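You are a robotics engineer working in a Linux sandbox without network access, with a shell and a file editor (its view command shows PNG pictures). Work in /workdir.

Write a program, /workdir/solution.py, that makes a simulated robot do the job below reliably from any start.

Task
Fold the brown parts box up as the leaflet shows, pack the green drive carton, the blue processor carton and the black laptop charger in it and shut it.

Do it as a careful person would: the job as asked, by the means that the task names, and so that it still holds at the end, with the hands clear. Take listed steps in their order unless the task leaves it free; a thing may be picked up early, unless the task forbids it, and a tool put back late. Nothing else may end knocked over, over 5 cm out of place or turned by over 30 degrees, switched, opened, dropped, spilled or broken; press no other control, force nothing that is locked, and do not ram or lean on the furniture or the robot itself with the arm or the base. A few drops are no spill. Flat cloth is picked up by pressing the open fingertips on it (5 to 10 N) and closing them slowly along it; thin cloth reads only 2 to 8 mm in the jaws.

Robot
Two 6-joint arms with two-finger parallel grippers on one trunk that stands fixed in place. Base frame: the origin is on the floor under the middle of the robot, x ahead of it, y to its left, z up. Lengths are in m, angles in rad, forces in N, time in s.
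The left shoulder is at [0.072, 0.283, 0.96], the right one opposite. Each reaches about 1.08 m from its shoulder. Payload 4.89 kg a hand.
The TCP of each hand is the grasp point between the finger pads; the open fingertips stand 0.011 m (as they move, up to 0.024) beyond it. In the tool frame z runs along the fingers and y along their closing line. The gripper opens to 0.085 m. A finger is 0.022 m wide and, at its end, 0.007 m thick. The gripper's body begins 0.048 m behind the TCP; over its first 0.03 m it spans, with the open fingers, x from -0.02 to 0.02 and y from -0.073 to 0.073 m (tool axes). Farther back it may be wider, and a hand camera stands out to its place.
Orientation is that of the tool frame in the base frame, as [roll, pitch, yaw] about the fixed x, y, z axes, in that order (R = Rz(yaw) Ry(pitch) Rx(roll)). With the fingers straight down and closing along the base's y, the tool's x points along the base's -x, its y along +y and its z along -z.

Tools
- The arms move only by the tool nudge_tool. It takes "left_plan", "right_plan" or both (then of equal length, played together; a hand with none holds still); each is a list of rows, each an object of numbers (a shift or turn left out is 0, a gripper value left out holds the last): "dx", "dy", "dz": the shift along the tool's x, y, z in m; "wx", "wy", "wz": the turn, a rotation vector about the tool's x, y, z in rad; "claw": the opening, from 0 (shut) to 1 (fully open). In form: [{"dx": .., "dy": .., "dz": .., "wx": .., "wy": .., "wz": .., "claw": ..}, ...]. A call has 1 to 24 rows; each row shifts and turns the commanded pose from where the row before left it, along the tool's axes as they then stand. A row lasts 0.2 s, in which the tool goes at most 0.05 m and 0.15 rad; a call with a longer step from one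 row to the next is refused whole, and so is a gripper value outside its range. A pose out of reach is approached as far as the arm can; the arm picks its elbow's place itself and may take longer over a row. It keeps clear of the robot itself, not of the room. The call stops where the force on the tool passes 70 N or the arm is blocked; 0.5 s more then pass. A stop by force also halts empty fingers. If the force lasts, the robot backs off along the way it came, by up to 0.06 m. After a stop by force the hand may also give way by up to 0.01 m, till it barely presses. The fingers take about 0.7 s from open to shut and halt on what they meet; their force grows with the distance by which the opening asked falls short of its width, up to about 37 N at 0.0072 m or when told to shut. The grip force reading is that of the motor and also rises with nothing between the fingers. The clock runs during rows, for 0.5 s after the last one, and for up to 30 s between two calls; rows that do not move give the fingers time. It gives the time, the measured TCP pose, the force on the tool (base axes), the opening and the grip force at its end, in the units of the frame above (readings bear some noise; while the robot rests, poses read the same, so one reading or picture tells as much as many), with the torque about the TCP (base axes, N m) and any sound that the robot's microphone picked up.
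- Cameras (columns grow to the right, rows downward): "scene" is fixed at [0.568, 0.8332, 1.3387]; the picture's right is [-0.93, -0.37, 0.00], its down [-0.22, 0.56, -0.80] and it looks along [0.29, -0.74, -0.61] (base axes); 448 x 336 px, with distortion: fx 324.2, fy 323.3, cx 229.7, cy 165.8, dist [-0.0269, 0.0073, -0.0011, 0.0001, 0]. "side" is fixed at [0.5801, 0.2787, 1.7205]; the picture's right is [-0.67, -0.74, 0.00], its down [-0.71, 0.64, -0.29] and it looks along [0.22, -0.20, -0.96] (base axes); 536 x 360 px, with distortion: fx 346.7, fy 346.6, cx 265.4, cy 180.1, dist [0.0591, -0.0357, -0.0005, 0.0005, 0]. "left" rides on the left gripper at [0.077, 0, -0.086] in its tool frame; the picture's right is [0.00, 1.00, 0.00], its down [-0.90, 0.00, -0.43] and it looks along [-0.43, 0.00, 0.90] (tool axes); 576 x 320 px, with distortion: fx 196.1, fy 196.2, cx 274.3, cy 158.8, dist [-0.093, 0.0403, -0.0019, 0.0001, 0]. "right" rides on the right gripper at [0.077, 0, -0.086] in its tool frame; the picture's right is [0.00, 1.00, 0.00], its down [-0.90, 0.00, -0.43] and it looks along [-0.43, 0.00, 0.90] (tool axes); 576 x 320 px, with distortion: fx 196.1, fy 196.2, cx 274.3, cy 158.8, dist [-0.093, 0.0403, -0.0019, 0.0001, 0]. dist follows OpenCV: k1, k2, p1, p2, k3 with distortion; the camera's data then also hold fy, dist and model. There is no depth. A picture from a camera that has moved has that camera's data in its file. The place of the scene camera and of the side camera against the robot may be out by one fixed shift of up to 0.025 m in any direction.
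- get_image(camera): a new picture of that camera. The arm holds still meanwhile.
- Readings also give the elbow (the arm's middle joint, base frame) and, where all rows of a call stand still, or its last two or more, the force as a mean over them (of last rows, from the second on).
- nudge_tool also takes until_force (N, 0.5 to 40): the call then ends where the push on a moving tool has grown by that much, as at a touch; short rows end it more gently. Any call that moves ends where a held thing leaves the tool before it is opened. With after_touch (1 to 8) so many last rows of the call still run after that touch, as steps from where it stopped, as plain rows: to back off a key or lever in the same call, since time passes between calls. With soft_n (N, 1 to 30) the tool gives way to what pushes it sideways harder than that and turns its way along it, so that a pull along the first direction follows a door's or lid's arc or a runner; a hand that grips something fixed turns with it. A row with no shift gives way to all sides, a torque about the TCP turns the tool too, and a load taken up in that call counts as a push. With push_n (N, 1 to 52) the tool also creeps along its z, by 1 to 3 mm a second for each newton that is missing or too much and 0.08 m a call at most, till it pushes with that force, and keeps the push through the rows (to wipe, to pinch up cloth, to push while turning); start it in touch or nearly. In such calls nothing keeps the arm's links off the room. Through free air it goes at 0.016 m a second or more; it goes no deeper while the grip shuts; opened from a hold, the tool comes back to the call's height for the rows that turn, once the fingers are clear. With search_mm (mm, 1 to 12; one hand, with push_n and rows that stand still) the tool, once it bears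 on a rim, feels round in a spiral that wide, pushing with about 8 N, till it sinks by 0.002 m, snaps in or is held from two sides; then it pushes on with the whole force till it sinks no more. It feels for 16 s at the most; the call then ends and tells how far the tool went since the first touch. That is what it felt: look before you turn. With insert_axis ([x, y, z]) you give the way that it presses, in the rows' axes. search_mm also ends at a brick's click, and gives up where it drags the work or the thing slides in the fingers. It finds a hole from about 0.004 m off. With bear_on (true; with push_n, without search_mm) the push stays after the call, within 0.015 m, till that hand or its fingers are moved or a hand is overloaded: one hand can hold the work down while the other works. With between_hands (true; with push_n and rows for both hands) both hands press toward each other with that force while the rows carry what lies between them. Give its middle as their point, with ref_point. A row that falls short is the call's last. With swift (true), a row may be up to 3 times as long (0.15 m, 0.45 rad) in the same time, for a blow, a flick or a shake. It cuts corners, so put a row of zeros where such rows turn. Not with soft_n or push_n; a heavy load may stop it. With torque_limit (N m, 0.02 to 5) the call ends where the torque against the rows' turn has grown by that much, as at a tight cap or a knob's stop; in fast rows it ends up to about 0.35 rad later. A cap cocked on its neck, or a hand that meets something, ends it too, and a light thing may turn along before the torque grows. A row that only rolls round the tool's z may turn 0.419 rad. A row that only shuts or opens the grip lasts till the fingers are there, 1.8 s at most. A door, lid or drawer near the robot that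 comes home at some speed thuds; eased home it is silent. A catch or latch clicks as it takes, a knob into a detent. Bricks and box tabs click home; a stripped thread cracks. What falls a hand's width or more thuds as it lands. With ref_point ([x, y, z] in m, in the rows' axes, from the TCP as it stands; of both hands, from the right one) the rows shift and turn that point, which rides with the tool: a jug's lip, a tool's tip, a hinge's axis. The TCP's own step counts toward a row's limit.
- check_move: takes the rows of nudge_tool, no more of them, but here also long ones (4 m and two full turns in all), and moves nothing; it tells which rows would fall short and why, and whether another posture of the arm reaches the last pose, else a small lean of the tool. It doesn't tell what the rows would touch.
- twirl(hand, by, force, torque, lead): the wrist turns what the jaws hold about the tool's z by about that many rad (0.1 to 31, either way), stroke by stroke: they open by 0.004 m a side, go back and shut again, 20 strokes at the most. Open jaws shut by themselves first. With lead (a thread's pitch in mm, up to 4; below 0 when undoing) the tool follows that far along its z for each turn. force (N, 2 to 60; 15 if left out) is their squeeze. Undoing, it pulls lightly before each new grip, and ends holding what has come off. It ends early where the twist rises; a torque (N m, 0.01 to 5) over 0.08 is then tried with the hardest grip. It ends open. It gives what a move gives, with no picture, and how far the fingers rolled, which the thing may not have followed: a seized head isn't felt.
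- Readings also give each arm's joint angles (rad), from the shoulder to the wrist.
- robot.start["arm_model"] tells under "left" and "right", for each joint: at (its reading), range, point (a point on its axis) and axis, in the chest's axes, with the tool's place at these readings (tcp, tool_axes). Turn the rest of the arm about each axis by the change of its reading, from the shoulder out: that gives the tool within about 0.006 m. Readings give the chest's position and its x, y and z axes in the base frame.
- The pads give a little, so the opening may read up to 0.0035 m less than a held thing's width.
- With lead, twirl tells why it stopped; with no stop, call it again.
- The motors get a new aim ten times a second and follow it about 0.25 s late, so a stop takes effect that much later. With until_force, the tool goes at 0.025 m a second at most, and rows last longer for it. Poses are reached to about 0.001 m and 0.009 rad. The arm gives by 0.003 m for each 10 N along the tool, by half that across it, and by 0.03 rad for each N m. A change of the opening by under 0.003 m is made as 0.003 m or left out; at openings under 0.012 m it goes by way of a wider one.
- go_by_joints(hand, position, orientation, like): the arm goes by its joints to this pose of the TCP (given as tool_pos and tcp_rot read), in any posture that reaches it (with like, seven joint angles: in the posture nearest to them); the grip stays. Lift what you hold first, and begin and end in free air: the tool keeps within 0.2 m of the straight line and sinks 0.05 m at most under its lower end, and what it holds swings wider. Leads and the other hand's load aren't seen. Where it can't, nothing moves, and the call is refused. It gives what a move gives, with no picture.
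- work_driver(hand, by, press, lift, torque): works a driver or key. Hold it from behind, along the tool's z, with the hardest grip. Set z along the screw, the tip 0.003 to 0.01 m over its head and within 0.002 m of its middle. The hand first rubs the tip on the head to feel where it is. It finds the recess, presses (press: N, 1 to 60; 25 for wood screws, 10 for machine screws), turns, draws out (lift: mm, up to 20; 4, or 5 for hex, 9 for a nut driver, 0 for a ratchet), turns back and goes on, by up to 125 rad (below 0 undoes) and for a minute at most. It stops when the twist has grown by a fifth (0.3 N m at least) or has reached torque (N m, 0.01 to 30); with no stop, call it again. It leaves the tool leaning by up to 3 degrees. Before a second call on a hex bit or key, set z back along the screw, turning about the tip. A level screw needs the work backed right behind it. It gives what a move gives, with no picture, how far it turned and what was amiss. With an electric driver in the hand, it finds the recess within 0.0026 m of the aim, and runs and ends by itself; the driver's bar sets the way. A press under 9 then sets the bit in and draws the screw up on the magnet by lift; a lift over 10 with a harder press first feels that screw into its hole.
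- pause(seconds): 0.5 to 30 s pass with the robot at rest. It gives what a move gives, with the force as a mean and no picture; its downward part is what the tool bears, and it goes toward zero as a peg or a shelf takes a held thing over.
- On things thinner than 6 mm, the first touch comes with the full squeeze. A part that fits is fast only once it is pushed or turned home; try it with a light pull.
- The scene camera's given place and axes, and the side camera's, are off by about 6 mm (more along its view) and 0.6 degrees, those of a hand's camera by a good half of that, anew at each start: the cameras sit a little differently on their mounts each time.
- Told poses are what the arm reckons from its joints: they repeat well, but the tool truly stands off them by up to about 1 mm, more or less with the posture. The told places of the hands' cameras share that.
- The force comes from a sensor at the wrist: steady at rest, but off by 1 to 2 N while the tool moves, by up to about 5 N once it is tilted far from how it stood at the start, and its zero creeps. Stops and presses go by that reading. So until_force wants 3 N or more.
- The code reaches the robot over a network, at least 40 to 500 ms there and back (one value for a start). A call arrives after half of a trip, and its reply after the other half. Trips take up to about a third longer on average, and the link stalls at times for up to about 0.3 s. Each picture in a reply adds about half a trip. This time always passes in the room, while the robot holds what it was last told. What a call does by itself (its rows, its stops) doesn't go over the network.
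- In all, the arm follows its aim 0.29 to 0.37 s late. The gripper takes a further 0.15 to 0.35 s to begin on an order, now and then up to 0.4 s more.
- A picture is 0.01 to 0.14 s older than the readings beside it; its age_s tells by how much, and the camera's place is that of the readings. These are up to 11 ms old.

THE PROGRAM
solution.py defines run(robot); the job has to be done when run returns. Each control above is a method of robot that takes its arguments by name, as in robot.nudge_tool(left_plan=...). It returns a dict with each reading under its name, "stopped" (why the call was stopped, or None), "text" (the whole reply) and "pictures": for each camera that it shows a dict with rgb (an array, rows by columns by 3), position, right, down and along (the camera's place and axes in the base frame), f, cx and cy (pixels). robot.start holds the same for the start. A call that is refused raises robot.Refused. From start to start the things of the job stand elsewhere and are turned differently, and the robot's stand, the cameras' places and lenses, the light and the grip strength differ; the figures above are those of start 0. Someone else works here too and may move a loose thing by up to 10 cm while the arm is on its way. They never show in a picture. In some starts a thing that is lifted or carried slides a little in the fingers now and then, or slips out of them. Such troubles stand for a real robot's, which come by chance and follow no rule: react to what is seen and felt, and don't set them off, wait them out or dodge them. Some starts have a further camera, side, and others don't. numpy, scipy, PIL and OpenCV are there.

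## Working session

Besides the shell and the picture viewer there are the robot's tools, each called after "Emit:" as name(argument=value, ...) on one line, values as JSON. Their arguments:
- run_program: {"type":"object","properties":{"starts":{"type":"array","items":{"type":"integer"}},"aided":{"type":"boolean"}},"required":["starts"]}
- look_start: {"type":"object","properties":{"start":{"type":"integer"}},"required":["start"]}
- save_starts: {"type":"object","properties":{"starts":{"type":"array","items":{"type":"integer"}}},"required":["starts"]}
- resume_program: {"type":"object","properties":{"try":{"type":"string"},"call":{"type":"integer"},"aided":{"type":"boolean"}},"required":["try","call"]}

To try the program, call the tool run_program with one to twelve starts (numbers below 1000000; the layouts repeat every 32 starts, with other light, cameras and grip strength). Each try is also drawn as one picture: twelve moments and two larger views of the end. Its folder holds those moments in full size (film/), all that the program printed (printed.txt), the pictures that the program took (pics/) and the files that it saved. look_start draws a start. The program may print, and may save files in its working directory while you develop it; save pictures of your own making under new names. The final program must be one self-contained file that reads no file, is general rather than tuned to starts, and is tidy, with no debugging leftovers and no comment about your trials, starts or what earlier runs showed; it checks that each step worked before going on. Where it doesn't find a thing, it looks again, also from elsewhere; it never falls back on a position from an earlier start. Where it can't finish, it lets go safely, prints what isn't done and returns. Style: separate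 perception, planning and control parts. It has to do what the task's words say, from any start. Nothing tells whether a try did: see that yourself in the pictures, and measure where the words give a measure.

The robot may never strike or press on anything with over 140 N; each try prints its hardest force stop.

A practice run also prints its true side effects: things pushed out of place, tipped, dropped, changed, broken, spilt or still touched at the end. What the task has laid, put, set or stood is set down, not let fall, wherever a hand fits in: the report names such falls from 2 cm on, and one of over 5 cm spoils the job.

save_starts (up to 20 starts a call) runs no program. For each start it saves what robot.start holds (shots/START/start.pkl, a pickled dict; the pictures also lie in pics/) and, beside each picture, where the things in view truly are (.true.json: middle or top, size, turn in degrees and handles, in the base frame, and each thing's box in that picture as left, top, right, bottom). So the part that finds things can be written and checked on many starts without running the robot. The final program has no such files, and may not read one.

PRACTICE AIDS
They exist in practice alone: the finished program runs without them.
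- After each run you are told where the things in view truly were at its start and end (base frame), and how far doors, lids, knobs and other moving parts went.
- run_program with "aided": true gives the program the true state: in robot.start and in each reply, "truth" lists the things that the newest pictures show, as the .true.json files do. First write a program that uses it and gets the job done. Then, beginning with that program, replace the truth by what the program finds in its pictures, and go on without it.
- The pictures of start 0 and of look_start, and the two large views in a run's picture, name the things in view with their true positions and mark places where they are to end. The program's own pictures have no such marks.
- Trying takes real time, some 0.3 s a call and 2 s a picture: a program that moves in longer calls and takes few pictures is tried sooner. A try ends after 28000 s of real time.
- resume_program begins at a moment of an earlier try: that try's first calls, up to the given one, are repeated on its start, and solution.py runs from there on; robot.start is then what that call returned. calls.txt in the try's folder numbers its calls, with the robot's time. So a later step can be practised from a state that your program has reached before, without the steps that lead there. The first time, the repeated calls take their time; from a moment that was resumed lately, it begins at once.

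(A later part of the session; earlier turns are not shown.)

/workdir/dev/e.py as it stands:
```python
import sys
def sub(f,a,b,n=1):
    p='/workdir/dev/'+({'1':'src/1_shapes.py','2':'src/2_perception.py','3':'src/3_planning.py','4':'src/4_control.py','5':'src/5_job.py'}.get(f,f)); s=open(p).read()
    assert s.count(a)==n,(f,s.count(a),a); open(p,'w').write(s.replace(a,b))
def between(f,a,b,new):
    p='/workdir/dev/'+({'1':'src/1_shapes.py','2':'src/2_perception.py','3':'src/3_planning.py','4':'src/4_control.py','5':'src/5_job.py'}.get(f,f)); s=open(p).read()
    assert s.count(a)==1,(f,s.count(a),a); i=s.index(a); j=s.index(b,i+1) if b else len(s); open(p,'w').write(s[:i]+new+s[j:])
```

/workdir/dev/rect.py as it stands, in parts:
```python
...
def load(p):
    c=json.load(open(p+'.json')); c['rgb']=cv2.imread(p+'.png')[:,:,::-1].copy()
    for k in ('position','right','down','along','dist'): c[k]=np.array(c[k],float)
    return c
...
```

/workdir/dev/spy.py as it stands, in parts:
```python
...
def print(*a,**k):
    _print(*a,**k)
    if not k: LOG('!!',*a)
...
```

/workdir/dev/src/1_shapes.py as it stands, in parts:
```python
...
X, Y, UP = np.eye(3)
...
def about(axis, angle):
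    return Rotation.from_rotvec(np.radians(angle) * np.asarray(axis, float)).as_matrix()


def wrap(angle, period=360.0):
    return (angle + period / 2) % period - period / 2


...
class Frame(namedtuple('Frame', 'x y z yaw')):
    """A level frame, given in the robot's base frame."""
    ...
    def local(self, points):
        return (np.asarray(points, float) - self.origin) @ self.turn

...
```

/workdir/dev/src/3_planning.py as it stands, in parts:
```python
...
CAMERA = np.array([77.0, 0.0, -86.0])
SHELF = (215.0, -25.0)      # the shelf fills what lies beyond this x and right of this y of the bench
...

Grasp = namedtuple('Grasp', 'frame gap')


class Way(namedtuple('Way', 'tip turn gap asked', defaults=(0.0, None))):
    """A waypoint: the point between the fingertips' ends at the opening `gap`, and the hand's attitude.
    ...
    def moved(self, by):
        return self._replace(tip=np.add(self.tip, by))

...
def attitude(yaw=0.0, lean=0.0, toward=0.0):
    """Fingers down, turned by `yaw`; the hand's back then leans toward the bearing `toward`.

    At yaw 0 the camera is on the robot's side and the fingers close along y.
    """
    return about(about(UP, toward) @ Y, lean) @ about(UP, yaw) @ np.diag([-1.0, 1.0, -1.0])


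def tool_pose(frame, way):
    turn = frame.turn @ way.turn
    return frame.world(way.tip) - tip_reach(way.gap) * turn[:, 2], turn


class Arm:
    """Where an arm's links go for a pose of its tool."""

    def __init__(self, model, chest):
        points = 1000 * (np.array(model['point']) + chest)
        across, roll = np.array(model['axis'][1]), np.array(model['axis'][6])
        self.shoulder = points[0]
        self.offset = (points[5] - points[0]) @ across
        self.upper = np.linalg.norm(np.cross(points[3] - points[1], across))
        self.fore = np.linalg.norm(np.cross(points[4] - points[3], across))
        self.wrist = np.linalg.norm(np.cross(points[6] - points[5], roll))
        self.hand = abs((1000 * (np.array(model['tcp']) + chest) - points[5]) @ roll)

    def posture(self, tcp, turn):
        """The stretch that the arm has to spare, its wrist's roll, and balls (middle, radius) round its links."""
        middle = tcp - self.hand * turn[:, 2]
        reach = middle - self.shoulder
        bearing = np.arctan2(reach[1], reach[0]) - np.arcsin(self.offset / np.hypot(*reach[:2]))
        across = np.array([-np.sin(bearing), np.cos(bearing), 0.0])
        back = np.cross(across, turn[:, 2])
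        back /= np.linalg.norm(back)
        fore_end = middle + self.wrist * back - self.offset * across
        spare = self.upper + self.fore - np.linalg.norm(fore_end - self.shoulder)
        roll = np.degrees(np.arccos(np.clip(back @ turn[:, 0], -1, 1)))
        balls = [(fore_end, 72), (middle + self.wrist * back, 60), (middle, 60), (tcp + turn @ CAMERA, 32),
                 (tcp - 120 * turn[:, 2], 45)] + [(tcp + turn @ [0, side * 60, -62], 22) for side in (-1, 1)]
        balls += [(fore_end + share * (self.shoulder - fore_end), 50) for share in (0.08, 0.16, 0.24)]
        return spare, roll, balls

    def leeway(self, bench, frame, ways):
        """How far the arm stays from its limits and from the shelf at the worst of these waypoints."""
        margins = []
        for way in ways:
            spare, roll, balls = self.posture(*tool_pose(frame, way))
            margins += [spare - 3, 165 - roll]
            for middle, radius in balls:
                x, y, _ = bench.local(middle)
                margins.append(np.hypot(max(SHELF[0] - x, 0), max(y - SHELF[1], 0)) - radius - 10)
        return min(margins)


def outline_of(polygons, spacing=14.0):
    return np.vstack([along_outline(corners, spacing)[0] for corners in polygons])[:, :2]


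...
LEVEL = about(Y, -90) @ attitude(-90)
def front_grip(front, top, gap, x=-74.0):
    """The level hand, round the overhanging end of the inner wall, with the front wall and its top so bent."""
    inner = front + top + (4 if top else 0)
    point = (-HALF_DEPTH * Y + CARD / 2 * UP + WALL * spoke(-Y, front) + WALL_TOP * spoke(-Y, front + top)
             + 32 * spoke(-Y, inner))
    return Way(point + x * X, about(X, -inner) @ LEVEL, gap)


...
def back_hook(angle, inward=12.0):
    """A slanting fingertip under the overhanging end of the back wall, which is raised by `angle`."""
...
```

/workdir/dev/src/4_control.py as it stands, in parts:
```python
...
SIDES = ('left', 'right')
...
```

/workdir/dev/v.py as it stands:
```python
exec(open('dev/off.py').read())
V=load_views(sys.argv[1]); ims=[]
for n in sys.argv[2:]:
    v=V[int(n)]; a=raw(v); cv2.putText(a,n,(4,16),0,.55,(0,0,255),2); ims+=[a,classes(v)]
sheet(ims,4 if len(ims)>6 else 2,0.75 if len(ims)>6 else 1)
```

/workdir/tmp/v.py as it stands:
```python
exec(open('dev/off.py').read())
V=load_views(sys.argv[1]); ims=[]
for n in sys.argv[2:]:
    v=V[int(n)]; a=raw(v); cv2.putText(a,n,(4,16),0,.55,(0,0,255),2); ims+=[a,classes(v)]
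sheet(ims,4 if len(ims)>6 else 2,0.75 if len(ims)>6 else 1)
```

```bash
cd /workdir && sed -n '1,/== 2 /p' runs/036_start0/log.txt | grep -v -E "drag:(175|176|177|18[0-9])xx" | cut -c1-170 | head -70
```

```text
== 0 find the flat box (t=0) bench [] box []
#1 look_from:54 L[640.1 329.8 289.3]g85.3 R[639.6 -149.6 290.0]g85.3 Ls=0 Lfe=-0 Lbe=0 bw=-0 lid=0 flap=0 Lw=0 Rw=0 box[796 176 1 11 0] green[782 -114 9 107 0] blue[646 -
   fit moved [3.5 -1.1 -1.0] true [-0.1 1.0 0.1] sup 0.68  0.2s
#4 look_from:54 L[-13.8 172.5 240.8]g85.3 R[-141.0 -272.5 239.3]g85.3 Rbe=0 wt=-0 iw=-0 box[-0 1 1 0 0] 
   fit moved [-1.7 2.0 -1.1] true [1.2 -1.2 0.3] sup 0.85  0.2s
   calib [1.76 -3.96 2.04 -0.35 0.14 -0.05] [1.03 2.05 -1.44 -0.42 -0.14 -0.03] true [-1.2 -1.0 0.2] 0.6s
   find green q [0.80 0.75 0.79] [1.1 0.4 0.1]
   find blue q [0.92 0.95 0.67] [-1.2 -1.0 0.6]
   find black q [0.57 0.56 0.69] [1.3 -2.5 0.1]
== 1 slide it to the bench's edge (t=6) bench [581.0 -219.0 740.0 -0.1] box [797.0 177.2 740.0 10.8]
#7 look_from:54 L[11.2 176.3 110.3][1.5 0.1 -0.2]g85.3 R[-11.3 -51.4 110.0][-0.1 -1.0 -1.6]g85.3 fw=-0 box[-1 -1 1 0 0] 
   fit moved [-0.6 0.3 0.2] true [-0.6 -1.3 0.1] sup 0.91  0.2s
#10 drag:166 L[11.8 177.5 59.9] R[-10.4 -52.0 59.7] 
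#11 drag:167 L[12.3 176.4 40.1] R[-10.6 -51.6 40.7] 
#12 drag:168 L[12.0 177.2 3.4] R[-10.3 -51.8 3.9][0.5 0.2 1.5] stopped in row 10 (right hand): touch ies on the row's line, as far along as 
#13 drag:170 L[12.1 177.3 2.8][-2.0 -0.4 9.2] R[-10.2 -51.6 3.3][-1.0 -0.5 8.7] 
#14 drag:174 L[-70.6 180.8 3.0][3.4 0.6 9.5] R[-129.2 -43.5 3.0][5.4 -1.8 10.6] box[-92 4 2 -5 0] 
#15 drag:174 L[-116.9 186.2 2.8][4.1 1.4 9.9] R[-182.2 -37.1 3.2][4.8 -3.1 11.9] box[-137 10 1 -6 0] 
#16 drag:175 L[-119.9 185.6 30.1] R[-184.8 -36.2 29.2] box[-139 9 2 -6 0] 
#17 look_from:54 L[3.1 177.5 150.4]g85.3 R[-18.5 -52.3 149.3]g85.3 box[18 1 2 5 0] 
   fit moved [17.9 3.1 5.7] true [0.4 -2.0 -0.6] sup 0.95  0.2s
#20 look_from:54 L[6.5 178.0 110.2]g85.3 R[-5.5 -51.7 110.1]g85.3 Rfe=0 box[0 -2 2 -1 0] 
   fit moved [-0.0 -0.6 -0.1] true [0.4 -1.4 -0.5] sup 0.80  0.1s
#23 drag:166 L[5.2 178.6 60.0] R[-5.3 -51.0 59.9] 
#24 drag:167 L[5.1 178.7 40.0] R[-6.4 -51.5 40.3] 
#25 drag:168 L[5.3 178.6 4.0][0.4 -0.0 1.6] R[-5.1 -50.8 4.2][-0.3 0.2 1.3] stopped in row 10 (right hand): touch ies on the row's line, as far along as 
#26 drag:170 L[5.3 178.5 3.1][-2.3 -0.2 11.4] R[-5.1 -50.7 3.4][0.6 0.3 10.6] 
#27 drag:174 L[5.8 174.6 3.4][-0.9 6.4 10.6] R[-32.8 -53.3 3.5][4.8 -2.1 9.1] box[-6 -4 2 -3 0] 
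#28 drag:175 L[4.6 172.5 29.8] R[-35.9 -51.9 30.6] 
#29 look_from:54 L[5.3 173.4 149.9]g85.3 R[-12.7 -52.7 150.6]g85.3 box[11 -2 2 3 0] 
   fit moved [11.7 -0.5 3.6] true [-0.3 -1.4 -0.5] sup 0.95  0.2s
#32 look_from:54 L[3.4 178.3 110.3]g85.3 R[-3.3 -52.1 109.9]g85.3 box[-0 -1 2 -1 0] 
   fit moved [-0.2 -0.0 -0.0] true [-0.1 -1.4 -0.5] sup 0.86  0.1s
#35 drag:166 L[3.7 178.3 60.0] R[-3.8 -51.9 59.5] 
#36 drag:167 L[3.0 177.9 40.1] R[-2.9 -51.4 40.2] 
#37 drag:168 L[3.6 178.2 3.7] R[-3.0 -52.1 3.9] stopped in row 10 (left hand): touch ies on the row's line, as far along as t
#38 drag:170 L[3.9 178.2 3.1][-3.3 2.5 11.1] R[-3.0 -52.2 3.2][-2.4 -1.3 9.4] 
#39 drag:174 R[-21.4 -50.2 3.6][6.1 -0.8 8.7] 
#40 drag:175 L[3.6 178.4 29.9] R[-25.0 -49.7 30.0] 
#41 look_from:54 L[3.5 177.6 150.2]g85.3 R[-10.7 -52.0 150.7]g85.3 box[11 -2 2 3 0] 
   fit moved [11.5 -0.3 3.6] true [-0.2 -1.6 -0.5] sup 0.95  0.1s
#44 look_from:54 L[3.9 178.2 109.9]g85.3 R[-3.0 -51.8 109.6]g85.3 box[-0 -2 2 -0 0] 
   fit moved [-0.1 -0.2 -0.0] true [-0.1 -1.4 -0.4] sup 0.85  0.2s
#47 drag:166 L[3.1 177.8 59.9] R[-3.2 -52.1 59.8] 
#48 drag:167 L[3.8 178.2 39.8] R[-3.2 -52.0 40.0] 
#49 drag:168 L[3.9 178.4 3.7][-0.4 0.1 2.0] R[-3.7 -52.1 3.7][1.1 0.0 1.2] stopped in row 9 (left hand): touch ies on the row's line, as far along as th
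#50 drag:170 L[4.1 178.2 2.9][0.5 0.4 11.3] R[-3.8 -52.1 3.3][-4.6 -2.3 10.2] 
#51 drag:174 R[-21.3 -50.5 3.5][5.9 -0.2 8.5] 
#52 drag:175 L[3.3 178.2 29.9] R[-24.9 -49.9 30.2] 
#53 look_from:54 L[3.3 177.0 149.9]g85.3 R[-10.1 -50.8 150.5]g85.3 box[10 -2 2 3 0] 
   fit moved [10.1 -0.4 3.4] true [0.3 -1.5 -0.3] sup 0.95  0.1s
#56 look_from:54 L[3.4 178.3 110.1]g85.3 R[-3.6 -52.5 110.1]g85.3 box[0 -2 2 -0 0] 
   fit moved [-0.1 0.0 -0.1] true [0.4 -1.5 -0.2] sup 0.86  0.2s
#59 drag:166 L[3.7 177.8 60.3] R[-3.1 -51.2 60.0] 
#60 drag:167 L[3.3 177.8 39.4] R[-2.8 -52.1 40.4] 
#61 drag:168 L[3.2 178.3 3.7] R[-2.4 -52.2 4.0] stopped in row 10 (right hand): touch ies on the row's line, as far along as 
#62 drag:170 L[3.3 178.3 3.1][-2.8 -0.3 10.8] R[-2.8 -52.2 3.4][0.8 0.6 8.4] 
#63 drag:174 R[-20.7 -50.6 3.4][5.4 -0.3 7.6] 
#64 drag:175 L[3.6 178.3 30.4] R[-23.9 -49.8 30.5] 
#65 look_from:54 L[2.9 177.5 149.9]g85.3 R[-10.2 -51.5 150.2]g85.3 box[10 -2 2 3 0] 
   fit moved [10.1 -0.4 3.3] true [0.3 -1.6 -0.2] sup 0.96  0.2s
#68 look_from:54 L[3.2 178.0 110.5]g85.3 R[-3.7 -52.2 109.8]g85.3 box[0 -2 2 -0 0] 
   fit moved [-0.3 -0.3 -0.0] true [0.6 -1.3 -0.2] sup 0.85  0.1s
#71 drag:166 L[3.1 177.7 59.1] R[-2.7 -50.8 60.3] 
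#72 drag:167 L[3.7 179.0 40.2] R[-2.8 -52.2 40.4] 
#73 drag:168 L[3.9 177.7 3.9] R[-3.1 -52.1 3.7][0.4 0.2 1.4] stopped in row 10 (right hand): touch ies on the row's line, as far along as 
#74 drag:170 L[3.8 177.8 2.9][-2.4 -0.5 11.4] R[-2.6 -52.0 3.1][-2.0 -1.5 10.0] 
#75 drag:174 R[-19.9 -50.5 3.4][5.6 -0.4 9.0] 
#76 drag:175 L[3.2 178.0 29.9] R[-23.1 -49.4 29.5] 
#77 look_from:54 L[3.3 177.9 150.1]g85.3 R[-10.4 -51.6 150.1]g85.3 box[9 -2 2 3 0] 
```

```bash
cd /workdir && sed -n '/== 3 /,/== 5 /p' runs/036_start13/log.txt | cut -c1-190; grep -h -E "find (blue|green|black)" runs/036_start{1,5,13,22,28}/log.txt | head -15
```

```text
== 3 fold up the far side wall (t=121) bench [629.6 -170.5 739.9 -0.1] box [688.0 219.6 739.9 -1.1]
#61 bend:216 L[160.3 36.3 4.9] 
#62 bite:189 L[153.1 35.8 -0.1][13.8 1.4 0.8] 
#63 prise:203 L[137.6 34.6 27.2][0.6 1.0 0.6] Rs=8 
#64 prise:206 L[159.1 34.2 1.4] 
#65 bite:189 L[151.7 34.7 -0.3][8.0 0.1 2.6] 
#66 bite:190 L[150.0 36.4 -0.1][16.2 2.9 2.4] box[-2 -1 1 1 0] 
#67 prise:203 L[136.3 35.9 28.8][7.8 3.4 2.1] Rs=45 
#68 prise:206 L[155.8 34.1 1.8] Rs=19 
#69 bend:223 L[147.7 34.4 1.3][9.8 -0.9 2.7] Rs=20 
#70 bend:224 L[119.6 33.8 31.6][2.7 -1.2 -0.9] Rs=68 
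#71 bend:228 L[68.0 34.6 27.4][9.7 -1.9 9.5] Rs=142 Rfe=-13 Rbe=-13 
#72 bend:234 L[65.6 34.5 23.8][8.3 -1.0 13.6] Rs=148 Rfe=-29 Rbe=-29 
#73 bend:235 Rs=155 Rfe=-58 Rbe=-58 
#74 bend:237 L[125.1 35.3 85.5] Rs=92 Rfe=-32 Rbe=-32 
#75 inspect:89 L[125.3 34.7 125.3] 
#76 look_from:54 L[-0.7 200.0 219.6]g85.3 
   fit moved [-2.9 0.2 1.6] true [0.9 0.1 0.5] sup 0.83 ns=91 fs=92 0.1s
   looks far side 89 OK [-111 0 -274 -358 -497 -581 -617 -599]
== 4 fold in the far back ear (t=170) bench [629.6 -170.5 739.9 -0.1] box [685.1 219.9 739.9 0.5]
#78 fold_ear:265 L[154.0 120.6 80.6][-0.2 -0.1 1.4]g41.8 box[1 0 1 1 0] 
#79 fold_ear:266 L[88.7 51.1 18.0][-0.4 1.0 -0.9]g41.8 Rs=90 Rbe=146 
#80 fold_ear:267 L[88.8 51.6 16.0]g12.4 Rs=88 Rbe=166 
#81 fold_ear:268 L[83.1 102.9 80.0]g41.8 Rbe=90 
#82 inspect:89 L[83.8 102.6 125.3]g41.8 
#83 look_from:54 L[-0.1 200.2 219.7]g85.3 
   fit moved [0.4 0.5 0.0] true [0.5 -0.4 0.5] sup 0.91 ns=91 fs=88 0.1s
   looks far back ear 88 OK [0 0 0 -1 -3 0 -94 -325]
== 5 fold in the near back ear (t=188) bench [629.6 -170.5 739.9 -0.1] box [685.5 220.4 739.9 0.5]
   find green q [0.79 0.81 0.95] [0.9 0.0 0.4]
   find blue q [0.89 0.93 0.93] [1.1 -1.6 -0.1]
   find black q [0.00 0.59 0.71] [0.2 -1.3 0.4]
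   find green q [0.82 0.80 0.84] [-0.3 -0.2 -0.1]
   find blue q [0.53 0.92 0.70] [0.2 0.3 -0.1]
   find black q [0.52 0.48 0.71] [5.3 -0.8 -0.1]
   find green q [0.78 0.84 0.91] [1.0 0.4 0.1]
   find blue q [0.86 0.92 0.93] [0.4 -1.6 -0.9]
   find black q [0.70 0.67 0.81] [1.0 0.1 -0.9]
   find green q [0.78 0.76 0.86] [-0.5 1.8 -1.4]
   find blue q [0.88 0.92 0.93] [0.4 1.0 0.1]
   find black q [0.33 0.51 0.69] [2.7 -2.5 -2.4]
   find green q [0.82 0.72 0.75] [2.6 0.0 2.1]
   find blue q [0.85 0.93 0.60] [-1.1 0.2 -0.4]
   find black q [0.55 0.55 0.71] [1.0 1.1 1.1]
```

```bash
cd /workdir && for s in 28 5 1 13 22; do echo "--- $s"; sed -n '1,/== 2 /p' runs/036_start$s/log.txt | grep -E "drag:174|look_from.*1(49|50|51)\.[0-9]\]" | sed -E 's/ [A-Za-z]+=-?[0-9]+//g; s/g8[45].[0-9]//g' | cut -c1-140 | head -$([ $s = 5 ] && echo 22 || echo 9); done; sed -n '/== 5 /,/== 10 /p' runs/036_start13/log.txt | cut -c1-150 | grep -E "Rs=|==|fit"
```

```text
--- 28
#14 drag:174 L[80.8 174.0 3.2][-3.6 3.5 11.2] R[-113.6 50.3 4.0][4.1 -4.2 9.0] box[-28 39 1 -16 0] 
#15 drag:174 L[88.6 164.3 3.2][-3.8 5.0 11.5] R[-126.3 77.2 4.0][2.8 -3.3 9.4] box[-38 46 1 -23 0] 
#17 look_from:54 L[69.3 156.6 150.5] R[-69.5 -29.5 150.0][1.2 0.6 -0.6] box[24 -10 2 9 0] 
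#27 drag:174 L[44.8 180.3 3.0][-4.9 3.4 12.9] R[-94.4 -1.8 3.4][4.3 -2.3 8.4] box[-16 11 1 -10 0] 
#28 drag:174 L[51.8 177.1 3.1][-5.6 2.7 12.3] R[-102.6 5.5 3.8][3.3 -3.1 9.4] box[-18 12 1 -12 0] 
#30 look_from:54 L[32.9 173.8 150.3] R[-33.4 -46.5 150.5] box[42 -5 2 14 0] 
#40 drag:174 L[16.3 181.7 3.0][-5.6 -1.9 13.2] R[-69.2 -31.0 3.6][6.3 -1.1 8.9] box[-7 3 1 -3 0] 
#42 look_from:54 L[14.7 178.4 150.4] R[-20.5 -50.6 150.4] box[34 -2 2 10 0] 
#52 drag:174 R[-56.3 -42.1 3.7][5.5 -1.8 10.3] box[-1 -1 1 -1 0] 
--- 5
#14 drag:174 L[18.6 -85.2 3.5][-4.2 2.0 7.2] R[87.1 134.7 3.6][3.1 3.6 9.8] box[50 -36 1 7 0] 
#15 drag:174 L[93.5 -116.3 3.5][-4.4 -1.2 9.3] R[78.3 110.5 3.5][2.0 5.3 9.5] box[86 -59 2 21 0] 
#17 look_from:54 L[-71.2 -28.8 150.3] R[51.8 161.3 149.4] box[-45 22 2 -16 0] 
#27 drag:174 L[-46.4 -61.1 2.9][-4.3 1.1 10.5] R[58.7 143.4 3.1][4.4 5.3 9.5] box[24 -20 1 14 0] 
#29 look_from:54 L[-88.4 -13.5 150.0] R[70.0 150.5 149.7] box[-10 6 1 -3 0] 
#39 drag:174 L[-73.4 -50.1 2.7][-3.7 3.7 11.4] R[93.7 108.6 3.0][5.8 -3.3 11.8] box[25 -15 0 25 0] 
#41 look_from:54 L[-108.1 20.3 150.1] R[114.7 80.0 150.8] box[-6 5 2 -4 0] 
#51 drag:174 L[-100.5 8.6 3.1][-0.7 5.5 10.8] R[93.4 102.2 3.3][2.7 -3.9 11.9] box[19 2 2 27 0] 
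#53 look_from:54 L[-102.0 72.3 149.7][-0.8 -0.5 -0.9] R[112.8 52.0 150.5] box[-3 6 2 -5 0] 
#63 drag:174 L[-126.3 46.1 3.1][0.9 4.9 8.4] R[105.6 46.3 3.0][0.5 -5.9 12.9] box[14 4 1 19 0] 
#65 look_from:54 L[-114.7 96.4 150.9] R[100.5 9.0 149.7] box[-0 5 2 -5 0] 
#75 drag:174 L[-124.0 97.5 3.2][1.4 4.8 10.0] R[92.3 19.0 3.3][-1.3 -5.2 10.5] box[13 6 1 25 0] 
#77 look_from:54 L[-69.6 155.7 150.8] R[69.9 -27.6 151.0] box[-6 5 2 -8 0] 
#87 drag:174 L[-82.3 149.1 3.0][4.7 4.3 11.0] R[63.5 -29.5 3.3][-4.8 -5.0 12.5] box[10 2 1 16 0] 
#89 look_from:54 L[-32.1 174.4 150.4] R[29.6 -46.3 150.4] box[-6 4 2 -7 0] 
#99 drag:174 L[-26.6 168.1 3.1][4.3 3.7 8.1] R[26.8 -55.6 3.4][-4.3 0.5 10.5] box[6 -5 1 5 0] 
#101 look_from:54 L[-15.3 174.6 149.7] R[13.1 -52.9 150.1] box[-1 -1 2 -1 0] 
--- 1
#14 drag:174 L[-114.4 145.1 3.1][3.8 3.0 10.6] R[-28.1 -70.1 3.3][4.0 0.0 7.9] box[-54 -21 1 9 0] 
#15 drag:174 L[-177.2 122.7 3.0][3.5 4.4 11.6] R[-64.6 -81.5 3.3][4.4 -0.1 9.2] box[-94 -33 2 13 0] 
#17 look_from:54 L[-26.4 176.6 150.1] R[13.8 -50.4 149.9] box[3 4 2 -6 0] 
#27 drag:174 L[-30.5 168.6 3.2][5.8 0.2 10.0] R[13.7 -59.5 3.2][-3.7 3.3 8.9] box[0 -7 1 6 0] 
#29 look_from:54 L[-13.0 175.9 150.5] R[10.3 -57.1 150.6] box[1 -2 2 -1 0] 
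--- 13
#14 drag:174 L[-124.7 169.3 3.0][4.6 3.1 10.7] R[1.5 -25.6 3.1][4.2 -2.7 9.4] box[-47 7 1 13 0] 
#15 drag:174 L[-217.3 121.6 3.1][2.1 4.2 11.3] R[-40.9 -28.4 3.3][5.4 -0.8 8.5] box[-94 -9 1 25 0] 
#17 look_from:54 L[-21.1 180.6 150.0] R[30.5 -42.9 150.9] box[1 3 2 -12 0] 
#27 drag:174 L[-50.0 168.1 3.3][4.0 1.5 8.1] R[24.3 -51.1 3.4][-5.2 -0.4 10.2] box[-0 -2 1 8 0] 
#29 look_from:54 L[-17.9 176.8 150.4] R[17.4 -51.0 150.1] box[1 1 2 -3 0] 
#39 drag:174 L[-16.5 176.4 3.1][5.7 0.8 8.4] R[4.9 -52.4 3.4][-3.7 1.6 10.3] box[-2 -1 1 2 0] 
#41 look_from:54 L[-9.8 177.2 150.8] R[4.9 -54.1 149.8] box[-1 -1 2 0 0] 
--- 22
#14 drag:174 L[-45.6 238.3 2.8][2.6 -0.7 6.3] R[-93.0 12.1 4.0][3.2 -4.1 12.3] box[-64 58 1 -4 0] 
#15 drag:174 L[-61.7 268.1 2.8][0.8 -3.4 8.2] R[-117.4 44.0 3.6][2.1 -4.4 11.0] box[-83 86 1 -5 0] 
#17 look_from:54 L[6.0 183.1 151.3][0.6 0.7 -1.0] R[-14.8 -47.6 150.6] box[14 -0 2 4 0] 
#27 drag:174 L[3.1 179.0 3.1][1.4 -0.4 10.5] R[-26.6 -48.8 4.1][5.7 -2.2 9.4] box[-7 1 1 -1 0] 
#29 look_from:54 L[3.1 177.7 150.3] R[-12.3 -50.0 150.1] box[7 -0 2 3 0] 
#39 drag:174 L[5.4 177.8 3.1][-2.3 0.0 9.1] R[-17.4 -51.5 3.9][6.3 -1.8 9.7] box[-6 1 1 -3 0] 
#41 look_from:54 L[3.9 177.2 150.7] R[-10.4 -51.1 150.9] box[1 1 2 0 0] 
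== 5 fold in the near back ear (t=188) bench [629.6 -170.5 739.9 -0.1] box [685.5 220.4 739.9 0.5]
   fit moved [0.0 0.1 -0.0] true [0.5 -0.4 0.6] sup 0.99 ns=88 fs=87 0.1s
== 6 fold in the far front ear (t=205) bench [629.6 -170.5 739.9 -0.1] box [685.5 220.4 739.9 0.4]
   fit moved [-1.4 -1.3 -0.1] true [-0.2 -0.1 -0.3] sup 0.71 ns=86 fs=88 0.2s
#100 fold_ear:266 R[88.6 -51.2 18.0]g42.8 Rs=92 Rfe=3 
   fit moved [0.5 1.4 1.1] true [-0.7 -0.6 -0.4] sup 0.72 ns=86 fs=93 0.1s
== 7 fold in the near front ear (t=242) bench [629.6 -170.5 739.9 -0.1] box [684.7 220.6 739.9 1.4]
   fit moved [-1.1 -0.4 0.2] true [0.4 -0.1 0.4] sup 0.81 ns=84 fs=92 0.2s
== 8 raise the front wall (t=260) bench [629.6 -170.5 739.9 -0.1] box [683.6 220.1 739.9 1.6]
#117 raise_front:280 R[-73.8 -50.9 82.7][-0.6 -2.0 4.0]g5.3 Rs=37 Lfe=108 Rfe=104 fw=92 wt=19 iw=19 
#119 raise_front:283 R[-73.9 -122.3 77.6][-1.2 1.4 -1.2]g4.0 Rs=51 Lfe=87 Rfe=62 fw=52 wt=9 iw=9 
   fit moved [-0.2 -0.2 -0.2] true [0.6 0.0 -0.4] sup 0.90 ns=84 fs=49 front=52 0.2s
== 9 roll the front wall over the ears (t=296) bench [629.6 -170.5 739.9 -0.1] box [683.4 219.9 739.9 1.4]
#125 roll_front:293 R[0.3 -54.3 78.9][-0.8 -1.8 5.8] Rs=53 Lfe=109 Rfe=107 fw=92 wt=26 iw=20 
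#126 roll_front:293 R[0.0 -44.4 55.0][-3.0 1.2 32.4] Rs=69 Lfe=104 Rfe=154 wt=51 iw=43 
#127 roll_front:296 R[-0.4 -46.2 38.7][0.5 0.5 4.1] Ls=87 Rs=60 Lfe=90 Rfe=160 fw=88 wt=67 iw=66 
   fit moved [0.1 1.2 -0.1] true [0.5 -1.1 -0.3] sup 0.94 ns=88 fs=58 front=51 0.2s
== 10 lock the front wall's tabs (t=320) bench [629.6 -170.5 739.9 -0.1] box [683.5 221.1 739.9 1.3]
```

```bash
cd /workdir && sed -n '/== 6 /,/== 9 /p' runs/036_start13/log.txt | cut -c1-170; grep -h -E "bend:23[2-7]" runs/036_start{0,1,5,22,28}/log.txt | grep -E "Rs=|Ls=" | cut -c1-120 | head -60 | grep -E "Rs=|Ls=" | sed -E 's/^#[0-9]+ //' | paste - - - | cut -c1-240 | head -12
```

```text
== 6 fold in the far front ear (t=205) bench [629.6 -170.5 739.9 -0.1] box [685.5 220.4 739.9 0.4]
#92 inspect:89 R[-1.1 -48.4 115.4][-0.2 -0.5 -1.1] box[-2 -1 2 -0 0] 
#93 look_from:54 R[0.1 -110.3 201.0]g85.3 
   fit moved [-1.4 -1.3 -0.1] true [-0.2 -0.1 -0.3] sup 0.71 ns=86 fs=88 0.2s
#95 hold_floor:244 L[-10.7 34.9 107.3][0.2 1.4 -0.5] box[-0 -0 2 -0 0] 
#96 hold_floor:244 L[-11.6 35.3 21.9] 
#97 hold_floor:244 L[-9.7 34.4 7.2] 
#98 hold_floor:244 L[-9.5 34.6 3.1][3.7 -0.4 35.4] 
#99 fold_ear:265 R[153.7 -121.6 79.5]g41.8 
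#100 fold_ear:266 R[88.6 -51.2 18.0]g42.8 Rs=92 Rfe=3 
#101 fold_ear:267 R[88.8 -51.1 16.1]g14.9 
#102 fold_ear:268 R[83.5 -102.9 80.0]g42.8 
#103 inspect:89 R[83.7 -102.2 124.8]g42.8 
#104 look_from:54 R[0.2 -110.6 200.2]g85.3 
   fit moved [0.5 1.4 1.1] true [-0.7 -0.6 -0.4] sup 0.72 ns=86 fs=93 0.1s
   looks far front ear 88 OK [0 0 0 1 3 22 129 67]
== 7 fold in the near front ear (t=242) bench [629.6 -170.5 739.9 -0.1] box [684.7 220.6 739.9 1.4]
#106 fold_ear:265 R[-154.6 -121.0 80.4]g42.5 
#107 fold_ear:266 R[-88.3 -51.8 17.2]g42.5 Lfe=144 
#108 fold_ear:267 R[-88.3 -51.2 15.2]g15.5 Ls=84 Lfe=161 
#109 fold_ear:268 R[-82.8 -103.5 79.8]g42.5 Lfe=87 
#110 inspect:89 R[-83.3 -103.4 125.1]g42.5 
#111 look_from:54 R[0.4 -110.1 200.2]g85.3 
   fit moved [-1.1 -0.4 0.2] true [0.4 -0.1 0.4] sup 0.81 ns=84 fs=92 0.2s
   looks near front ear 88 OK [0 -1 -1 -8 -24 -104 -313 -615]
== 8 raise the front wall (t=260) bench [629.6 -170.5 739.9 -0.1] box [683.6 220.1 739.9 1.6]
#113 raise_front:277 R[-106.5 -164.0 99.1][1.6 -0.5 5.3]g25.1 
#114 raise_front:277 R[-120.6 -165.7 1.1][1.3 -0.8 5.6]g25.1 
#115 raise_front:278 R[-73.9 -167.1 1.4]g25.1 
#116 raise_front:279 R[-73.7 -167.0 1.3]g4.7 
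#117 raise_front:280 R[-73.8 -50.9 82.7][-0.6 -2.0 4.0]g5.3 Rs=37 Lfe=108 Rfe=104 fw=92 wt=19 iw=19 
#118 raise_front:282  
#119 raise_front:283 R[-73.9 -122.3 77.6][-1.2 1.4 -1.2]g4.0 Rs=51 Lfe=87 Rfe=62 fw=52 wt=9 iw=9 
#120 raise_front:284 R[-135.1 -122.5 78.0]g23.9 
#121 raise_front:285 R[-0.3 -175.6 150.6][-0.7 0.6 -5.3] 
#122 look_from:54 R[-0.1 -109.9 199.6]g85.3 
   fit moved [-0.2 -0.2 -0.2] true [0.6 0.0 -0.4] sup 0.90 ns=84 fs=49 front=52 0.2s
   looks front 51 OK [-1746 0 -3330 -5318 -6117]
   looks top 13 OK [-952 0 -1992]
== 9 roll the front wall over the ears (t=296) bench [629.6 -170.5 739.9 -0.1] box [683.4 219.9 739.9 1.4]
bend:234 L[-68.1 34.9 23.2][-9.5 0.4 12.7] Ls=148 Lfe=-30 Lbe=-30 	bend:235 Ls=152 Lfe=-50 Lbe=-50 	bend:237 L[-128.8 35.4 85.8] Ls=91 Lfe=-27 Lbe=-27 
bend:234 L[66.7 34.0 24.2][7.8 -0.9 13.0] Rs=147 Rfe=-27 Rbe=-27 box[-3 -1 1 1 0] 	bend:235 Rs=153 Rfe=-52 Rbe=-52 	bend:237 L[126.5 34.5 86.0] Rs=91 Rfe=-28 Rbe=-28 
bend:234 L[-68.8 35.5 22.8][-11.0 -0.8 13.1] Ls=148 Lfe=-33 Lbe=-32 	bend:235 Ls=153 Lfe=-52 Lbe=-52 	bend:237 L[-129.6 35.4 85.1] Ls=91 Lfe=-28 Lbe=-28 
bend:234 L[66.8 34.5 24.3][5.4 -1.4 14.7] Rs=146 Rfe=-26 Rbe=-26 	bend:235 Rs=153 Rfe=-53 Rbe=-53 	bend:237 L[127.1 35.1 85.6] Rs=91 Rfe=-28 Rbe=-28 
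bend:234 L[-67.9 35.3 23.1][-10.9 0.5 11.5] Ls=148 Lfe=-30 Lbe=-30 	bend:235 Ls=152 Lfe=-49 Lbe=-49 box[2 -0 1 -1 0] 	bend:237 L[-127.7 35.2 85.3] Ls=91 Lfe=-26 Lbe=-26 
bend:234 L[67.0 34.1 24.3][6.2 -0.1 14.4] Rs=146 Rfe=-26 Rbe=-26 	bend:235 L[64.0 34.2 19.9][1.9 -0.2 7.9] Rs=154 Rfe=-57 Rbe=-57 	bend:237 L[127.4 35.4 85.2] Rs=92 Rfe=-31 Rbe=-31 
bend:234 L[-68.1 34.3 23.4][-9.8 0.2 12.1] Ls=148 Lfe=-29 Lbe=-29 	bend:235 Ls=150 Lfe=-44 Lbe=-44 	bend:237 L[-128.9 35.0 85.9] Ls=90 Lfe=-23 Lbe=-23 
bend:234 L[64.3 34.5 24.2][7.1 0.3 12.6] Rs=146 Rfe=-26 Rbe=-26 	bend:235 Rs=153 Rfe=-52 Rbe=-52 	bend:237 L[123.7 35.0 85.6] Rs=91 Rfe=-27 Rbe=-27 
bend:234 L[-69.0 34.6 23.1][-9.8 0.8 12.4] Ls=148 Lfe=-30 Lbe=-30 	bend:235 Ls=152 Lfe=-49 Lbe=-49 	bend:237 L[-130.2 34.7 85.7] Ls=91 Lfe=-26 Lbe=-26 
bend:234 L[65.7 33.8 24.6][6.0 0.7 13.7] Rs=146 Rfe=-26 Rbe=-26 	bend:235 Rs=153 Rfe=-52 Rbe=-52 	bend:237 L[125.7 34.9 85.8] Rs=91 Rfe=-27 Rbe=-27 
```

```bash
cd /workdir && grep -h "looks " runs/03[0-6]*/log.txt | grep -E "ear|wing|flap|side" | awk '{m=0; for(i=1;i<=NF;i++){v=$i; gsub(/[\[\]]/,"",v); if(f&&v+0>m)m=v+0; if($i=="OK"||$i=="NO")f=1} f=0; if(m>8)print}' | cut -c1-100; python3 - <<'EOF'
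import pickle,numpy as np
np.set_printoptions(precision=4,suppress=True,linewidth=200)
s=pickle.load(open('/workdir/shots/0/start.pkl','rb'))
for h in ('left','right'):
    m=s['arm_model'][h]
    for i in range(7): print(h,i,np.round(m['at'][i],3),np.degrees(m['range'][i]).round(),np.array(m['point'][i]),np.array(m['axis'][i]))
    print(m['tcp'],m['tool_axes'], list(m))
print([k for k in s])
EOF
grep -h -o "row [0-9]*: joint.*" runs/036*/log.txt | sort | uniq -c | head -3; grep -n -A12 "^170\|^171" runs/036_start5/calls.txt | head -5 | cut -c1-300
```

```text
   looks far front ear 88 OK [0 0 0 1 3 22 129 67]
left 0 -0.089 [-170.  170.] [0.06 0.42 0.  ] [ 0.  0. -1.]
left 1 0.057 [-95. 112.] [0.0722 0.2825 0.    ] [-0.0888  0.9961  0.    ]
left 2 0.0 [0. 0.] [0.0722 0.2825 0.    ] [0. 0. 0.]
left 3 1.831 [  2. 164.] [0.0849 0.4152 0.4243] [-0.0888  0.9961  0.    ]
left 4 1.887 [-66. 273.] [0.4558 0.4482 0.3019] [ 0.0888 -0.9961  0.    ]
left 5 1.571 [-170.  170.] [0.4671 0.3218 0.3019] [ 0.9961  0.0888 -0.001 ]
left 6 -0.088 [-175.  175.] [0.5666 0.3306 0.2018] [0.001  0.0001 1.    ]
[0.5665, 0.3306, 0.0598] [[-1.0, -0.0005, 0.001], [-0.0005, 1.0, -0.0001], [-0.001, -0.0001, -1.0]] ['at', 'range', 'point', 'axis', 'slides', 'tcp', 'tool_axes']
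right 0 0.104 [-170.  170.] [ 0.06 -0.42  0.  ] [0. 0. 1.]
right 1 0.277 [-95. 112.] [ 0.0457 -0.2827  0.    ] [-0.1038  0.9946  0.    ]
right 2 0.0 [0. 0.] [ 0.0457 -0.2827  0.    ] [0. 0. 0.]
right 3 1.567 [  2. 164.] [ 0.175  -0.401   0.4088] [-0.1038  0.9946  0.    ]
right 4 1.845 [-66. 273.] [ 0.5503 -0.3618  0.3028] [ 0.1038 -0.9946  0.    ]
right 5 1.569 [-170.  170.] [ 0.5371 -0.2355  0.3028] [-0.9946 -0.1038  0.    ]
right 6 0.105 [-175.  175.] [ 0.6366 -0.2249  0.2028] [-0.0002  0.0017 -1.    ]
[0.6366, -0.2247, 0.0607] [[-1.0, 0.0006, 0.0002], [0.0006, 1.0, 0.0017], [-0.0002, 0.0017, -1.0]] ['at', 'range', 'point', 'axis', 'slides', 'tcp', 'tool_axes']
['stopped', 'text', 'clock', 'left_tool_pos', 'left_tcp_rot', 'left_contact_force', 'left_ft_torque', 'left_finger_gap', 'left_finger_force', 'left_joint angles', 'left_elbow', 'right_tool_pos', 'right_tcp_rot', 'right_contact_force', 'right_ft_torque', 'right_finger_gap', 'right_finger_force', 'right_joint angles', 'right_elbow', 'chest position', 'chest axes', 'pictures', 'arm_model']
      4 row 1: joint 6 at its en
      1 row 5: joint 4 at its en
      1 row 6: joint 4 at its en
170:170 372.0 s nudge_tool
171:171 373.9 s nudge_tool
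172-172 377.9 s nudge_tool
173-173 380.5 s nudge_tool
174-174 382.8 s nudge_tool
```

```bash
cd /workdir/dev && cat > /tmp/ed.py <<'EOF'
from e import *
between('3',"class Arm:","def outline_of(",'''class Arm:
    """Where an arm's links go, and how its wrist is bent, for a pose of its tool."""

    def __init__(self, model, chest):
        points = 1000 * (np.array(model['point']) + chest)
        across, roll = np.array(model['axis'][1]), np.array(model['axis'][6])
        self.shoulder = points[0]
        self.offset = (points[5] - points[0]) @ across
        self.upper = np.linalg.norm(np.cross(points[3] - points[1], across))
        self.fore = np.linalg.norm(np.cross(points[4] - points[3], across))
        self.wrist = np.linalg.norm(np.cross(points[6] - points[5], roll))
        self.hand = abs((1000 * (np.array(model['tcp']) + chest) - points[5]) @ roll)
        self.most_pitch, self.most_roll = np.degrees([model['range'][4][1], model['range'][6][1]])

    def posture(self, tcp, turn):
        middle = tcp - self.hand * turn[:, 2]
        reach = middle - self.shoulder
        bearing = np.arctan2(reach[1], reach[0]) - np.arcsin(self.offset / np.hypot(*reach[:2]))
        ahead, across = np.array([[np.cos(bearing), np.sin(bearing), 0], [-np.sin(bearing), np.cos(bearing), 0]])
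        back = np.cross(across, turn[:, 2])
        back /= np.linalg.norm(back)
        fore_end = middle + self.wrist * back - self.offset * across
        span = fore_end - self.shoulder
        length = np.linalg.norm(span)
        slope = np.arctan2(span[2], span @ ahead) - np.arccos(
            min((self.fore ** 2 + length ** 2 - self.upper ** 2) / (2 * self.fore * length), 1))
        pitch = 90 + np.degrees(np.arctan2(-back[2], -back @ ahead) - slope)
        roll = np.degrees(np.arctan2(-back @ turn[:, 1], back @ turn[:, 0]))
        balls = [(fore_end, 72), (middle + self.wrist * back, 60), (middle, 60), (tcp + turn @ CAMERA, 32),
                 (tcp - 120 * turn[:, 2], 45)] + [(tcp + turn @ [0, side * 60, -62], 22) for side in (-1, 1)]
        balls += [(fore_end - share * span, 50) for share in (0.08, 0.16, 0.24)]
        return Posture(self.upper + self.fore - length, pitch, roll, balls)

    def leeway(self, bench, frame, ways):
        """How far the arm stays from its limits and from the shelf at the worst of these waypoints."""
        margins = []
        for way in ways:
            posture = self.posture(*tool_pose(frame, way))
            margins += [posture.spare - 3, 3 * (self.most_pitch - posture.pitch), self.most_roll - 10 - abs(posture.roll)]
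            for middle, radius in posture.balls:
                x, y, _ = bench.local(middle)
                margins.append(np.hypot(max(SHELF[0] - x, 0), max(y - SHELF[1], 0)) - radius - 10)
        return min(margins)

    def halfway(self, first, last):
        """The pose between two others by which the wrist doesn't roll against its stop."""
        tcp = (first[0] + last[0]) / 2
        turn = first[1] @ Rotation.from_rotvec(Rotation.from_matrix(first[1].T @ last[1]).as_rotvec() / 2).as_matrix()
        roll = (self.posture(*first[:2]).roll + self.posture(*last[:2]).roll) / 2
        if abs(wrap(roll - self.posture(tcp, turn).roll)) > 90:
            axis = first[1][:, 2] + last[1][:, 2]
            axis /= np.linalg.norm(axis)
            turn = Rotation.align_vectors([axis], [first[1][:, 2]])[0].as_matrix() @ first[1]
            turn = turn @ about(UP, roll - self.posture(tcp, turn).roll)
        return tcp, turn, last[2]


''')
sub('3',"Grasp = namedtuple('Grasp', 'frame gap')\n","Grasp = namedtuple('Grasp', 'frame gap')\n# The stretch that an arm has to spare, its wrist's angles, and balls (middle, radius) round its links.\nPosture = namedtuple('Posture', 'spare pitch roll balls')\n")
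EOF
PYTHONPATH=. python3 /tmp/ed.py; cd /workdir; python3 -c "import scipy; print(scipy.__version__)"; cat > dev/kin.py <<'EOF'
exec(open('dev/off.py').read())
import pickle
S=pickle.load(open('/workdir/shots/0/start.pkl','rb')); CH=np.array(S['chest position'])
ARMS={h:Arm(S['arm_model'][h],CH) for h in SIDES}
def fk(h,q):
    m=S['arm_model'][h]; p=np.array(m['tcp']); R=np.array(m['tool_axes']).T
    for i in range(6,-1,-1):
        r=Rotation.from_rotvec(np.array(m['axis'][i])*(q[i]-m['at'][i])).as_matrix(); p=r@(p-m['point'][i])+m['point'][i]; R=r@R
    return 1000*(p+CH),R
EOF
cat > /tmp/a.py <<'EOF'
exec(open('dev/kin.py').read())
r=np.random.default_rng(0)
for h in SIDES:
    for k in range(4):
        q=np.array(S['arm_model'][h]['at'])+r.normal(size=7)*[.3,.3,0,.3,.9,.4,1.2]; p=ARMS[h].posture(*fk(h,q)); print(h,np.degrees(q[[4,6]]),np.array([p.pitch,p.roll]))
t=fk('right',S['arm_model']['right']['at']); print(ARMS['right'].posture(t[0],t[1]@about(UP,30)).roll-ARMS['right'].posture(*t).roll)
for bx,by in ((634,92),(686,92),(640,160),(640,270),(690,220)):
    box=Frame(bx,by,740,0); s='%d %d:'%(bx,by)
    for w in [Way([-125, -166, 70], LEVEL, 25),front_grip(0,0,25,-120),front_grip(0,0,25,-100),front_grip(0,0,5),front_grip(45,4,5),front_grip(90,40,5),front_grip(50,18,24),front_grip(50,18,24,-135)]:
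        p=ARMS['right'].posture(*tool_pose(box,w)); s+=' %4.0f/%4.0f'%(p.pitch,p.roll)
    print(s)
EOF
python3 /tmp/a.py
```

```text
1.16.1
left [80.5 84.6] [ 80.5 -84.6]
left [110.3 -20.1] [110.3  20.1]
left [129.4 -13.9] [129.4  13.9]
left [113.  -68.4] [113.   68.4]
right [97.5 20.7] [97.5 20.8]
right [182.7 110.1] [182.7 110.1]
right [180.9 129.9] [180.9 129.9]
right [139.5  33.2] [139.5  33.2]
29.999999999999993
634 92:  275/  90  277/  90  276/  90  273/  90  267/  37  255/ -44  265/  18  269/  18
686 92:  271/  90  273/  90  271/  90  269/  90  263/  37  252/ -44  260/  18  265/  18
640 160:  265/  90  267/  90  266/  90  264/  90  258/  37  246/ -44  256/  18  259/  18
640 270:  250/  90  252/  90  251/  90  249/  90  243/  37  230/ -44  241/  18  244/  18
690 220:  254/  90  256/  90  255/  90  253/  90  247/  37  235/ -44  245/  18  249/  18
```

```bash
cd /workdir && for r in 036_start0 036_start28 030_start9; do sed -n '/== 12/,/== 13/p' runs/$r/log.txt | grep -E "raise_back|==" | cut -c1-150; done; sed -n '/#165/,$p' runs/036_start1/log.txt | cut -c1-170 | head; ls runs/036_start1/film; sed -n 155,160p runs/036_start1/calls.txt; sed -n 1,12p runs/036_start1/log.txt | grep -E "find|== 1"
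```

```text
== 12 raise the back wall (t=530) bench [581.0 -219.0 739.9 -0.1] box [640.2 109.5 739.9 -0.3]
#265 raise_back:353 L[-115.0 111.8 -23.1][2.3 -0.2 -0.1] 
#266 raise_back:354 L[-81.7 110.7 -24.2][-7.0 1.8 -0.3] bw=2 
#267 raise_back:355 L[-80.3 95.6 23.2][-3.8 6.5 -14.5] bw=83 Lw=-7 
#268 raise_back:356  
#269 raise_back:357 L[-79.4 111.9 -8.1] bw=37 Lw=-1 box[1 -2 1 -1 0] 
#270 raise_back:358 L[-149.5 111.7 -7.6] 
== 13 fold the lid's near wing (t=565) bench [581.0 -219.0 739.9 -0.1] box [641.6 109.3 739.9 -1.6]
== 12 raise the back wall (t=718) bench [581.2 -219.7 740.2 -0.1] box [639.1 111.7 740.2 -0.1]
#389 raise_back:353 L[-114.4 110.0 -22.7][-0.7 -0.3 2.6] 
#390 raise_back:354 L[-81.7 110.6 -24.4][-8.0 0.9 -0.5] bw=2 
#391 raise_back:355 L[-80.7 95.7 23.7][-4.2 6.1 -15.1] bw=81 Lw=-7 
#392 raise_back:356  
#393 raise_back:357 L[-79.4 111.9 -8.4] bw=36 Lw=-1 box[-0 -2 1 -1 0] 
#394 raise_back:358 L[-149.7 111.5 -8.2] 
== 13 fold the lid's near wing (t=752) bench [581.2 -219.7 740.2 -0.1] box [640.3 110.5 740.2 -1.3]
== 12 raise the back wall (t=0) bench [580.2 -219.4 740.1 -0.1] box [639.1 110.9 740.1 -0.0]
#151 raise_back:343 L[-115.0 110.0 -23.0][4.5 1.4 0.3] 
#152 raise_back:344 L[-81.4 110.6 -24.8][-6.6 0.1 -0.6] bw=3 
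#153 raise_back:345 L[-80.5 94.9 23.2][-4.6 6.7 -14.7] bw=82 lid=-11 Lw=-8 
#154 raise_back:346  
#155 raise_back:347 L[-79.6 111.3 -8.1] bw=37 lid=-1 Lw=-1 
#156 raise_back:348 L[-149.5 111.5 -7.9] 
== 13 fold the lid's near wing (t=395) bench [580.2 -219.4 740.1 -0.1] box [639.5 109.6 740.1 -1.0]
#165 hold_tray:247 R[0.6 -6.1 22.9][1.6 -0.3 -0.3] 
#166 hold_tray:247 R[0.6 -5.1 7.6] 
#167 hold_tray:247 R[0.3 -4.7 6.4][1.8 -6.7 34.8] 
#168 raise_back:353 L[-115.4 110.7 -23.8][0.2 2.0 0.9] 
#169 raise_back:354 L[-115.1 109.5 -23.4][-7.2 -1.2 2.2] R[1.9 -4.9 7.2][-1.9 -2.3 5.1] stopped in row 5 (left hand): the force on the tool passed its limit at 92 N (the 
!! Trying again, as stopped in row 5 (left hand): the force on the tool passed its limit at 92 N (the readings are from after the stop); the commanded pose is now the mea
#170 let_go:49 L[-115.1 110.5 124.0] box[2 -1 1 0 0] 
#171 let_go:49 R[2.7 -3.9 139.1] 
#172 look_from:54 L[-0.5 199.2 220.4][-0.6 -2.2 -1.3]g85.1 R[0.5 -109.7 199.6]g85.1 
   fit moved [1.4 -2.4 -0.1] true [0.2 1.3 0.5] sup 0.59 ns=92 fs=91 front=90 0.3s
00_0s.png
01_20s.png
02_44s.png
03_62s.png
04_104s.png
05_140s.png
06_174s.png
07_212s.png
08_266s.png
09_315s.png
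10_392s.png
11_453s.png
155 387.3 s nudge_tool
156 391.9 s nudge_tool
157 393.6 s nudge_tool
158 397.0 s nudge_tool
159 398.7 s nudge_tool
160 402.3 s nudge_tool
== 0 find the flat box (t=0) bench [] box []
   find green q [0.79 0.81 0.95] [0.9 0.0 0.4]
   find blue q [0.89 0.93 0.93] [1.1 -1.6 -0.1]
   find black q [0.00 0.59 0.71] [0.2 -1.3 0.4]
== 1 slide it to the bench's edge (t=6) bench [578.3 -118.6 740.0 -0.4] box [744.6 273.6 740.0 340.1]
```

```bash
cd /workdir && cat > /tmp/a.py <<'EOF'
exec(open('dev/kin.py').read())
for bx,by in ((634,92),(634,110),(634,180),(686,110),(686,180)):
    box=Frame(bx,by,740,0)
    for tw in (180,195):
        s='%d %d toward %d:'%(bx,by,tw)
        for sl in (45,55,60,65,70):
            s+=' |%d'%sl
            for w in [back_hook(0).moved([-35,0,-4]),back_hook(0),back_hook(78)]:
                p=ARMS['left'].posture(*tool_pose(box,w._replace(turn=attitude(tw-180,sl,tw)))); s+=' %3.0f'%(p.pitch)
        print(s)
EOF
python3 /tmp/a.py; sed -n '/== 1 /,/== 2 /p' runs/036_start1/log.txt | head -3 | cut -c1-150; python3 -c "
import json; s=json.load(open('/workdir/runs/036_start1/states.json')); print(s['2']['pp'],s['2']['packed'])"
```

```text
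634 92 toward 180: |45 237 232 222 |55 255 249 241 |60 263 257 249 |65 269 264 257 |70 276 271 265
634 92 toward 195: |45 225 221 211 |55 240 236 227 |60 247 243 235 |65 254 250 243 |70 260 257 250
634 110 toward 180: |45 240 234 224 |55 258 252 243 |60 266 260 252 |65 273 267 260 |70 279 273 267
634 110 toward 195: |45 228 223 214 |55 243 239 230 |60 251 246 238 |65 257 253 246 |70 264 260 253
634 180 toward 180: |45 249 241 231 |55 268 260 252 |60 276 268 261 |65 283 275 269 |70 289 282 277
634 180 toward 195: |45 239 233 223 |55 257 250 242 |60 264 258 250 |65 271 265 258 |70 277 271 265
686 110 toward 180: |45 232 226 218 |55 249 244 236 |60 257 251 245 |65 264 259 253 |70 271 265 260
686 110 toward 195: |45 222 217 209 |55 238 233 225 |60 245 241 233 |65 252 248 241 |70 258 254 248
686 180 toward 180: |45 238 231 223 |55 257 250 243 |60 265 258 252 |65 272 265 260 |70 279 272 267
686 180 toward 195: |45 231 225 217 |55 248 242 234 |60 255 250 243 |65 262 257 250 |70 269 263 258
== 1 slide it to the bench's edge (t=6) bench [578.3 -118.6 740.0 -0.4] box [744.6 273.6 740.0 340.1]
#7 look_from:54 L[-19.0 176.6 109.9]g85.1 R[18.8 -49.9 111.1]g85.1 Rs=0 Rfe=-0 box[-0 -1 1 -0 0] 
   fit moved [-2.0 0.5 0.3] true [1.6 -1.3 -0.4] sup 0.94  0.1s
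[58.0, 218.0, 0.0] {'green': [822.2855425481957, -26.600762747323337, 740.0, 38.635281527601386], 'blue': [631.7786835078907, 36.5783750930571, 740.0, 3.1352815276013852], 'black': [948.7778252336229, -28.49305218693648, 740.0, 104.63528152760138]}
```

```bash
cd /workdir && python3 dev/v.py 036_start0 337 353 366 368 370 372 2>&1 | tail -1
```

```text
(no output)
```

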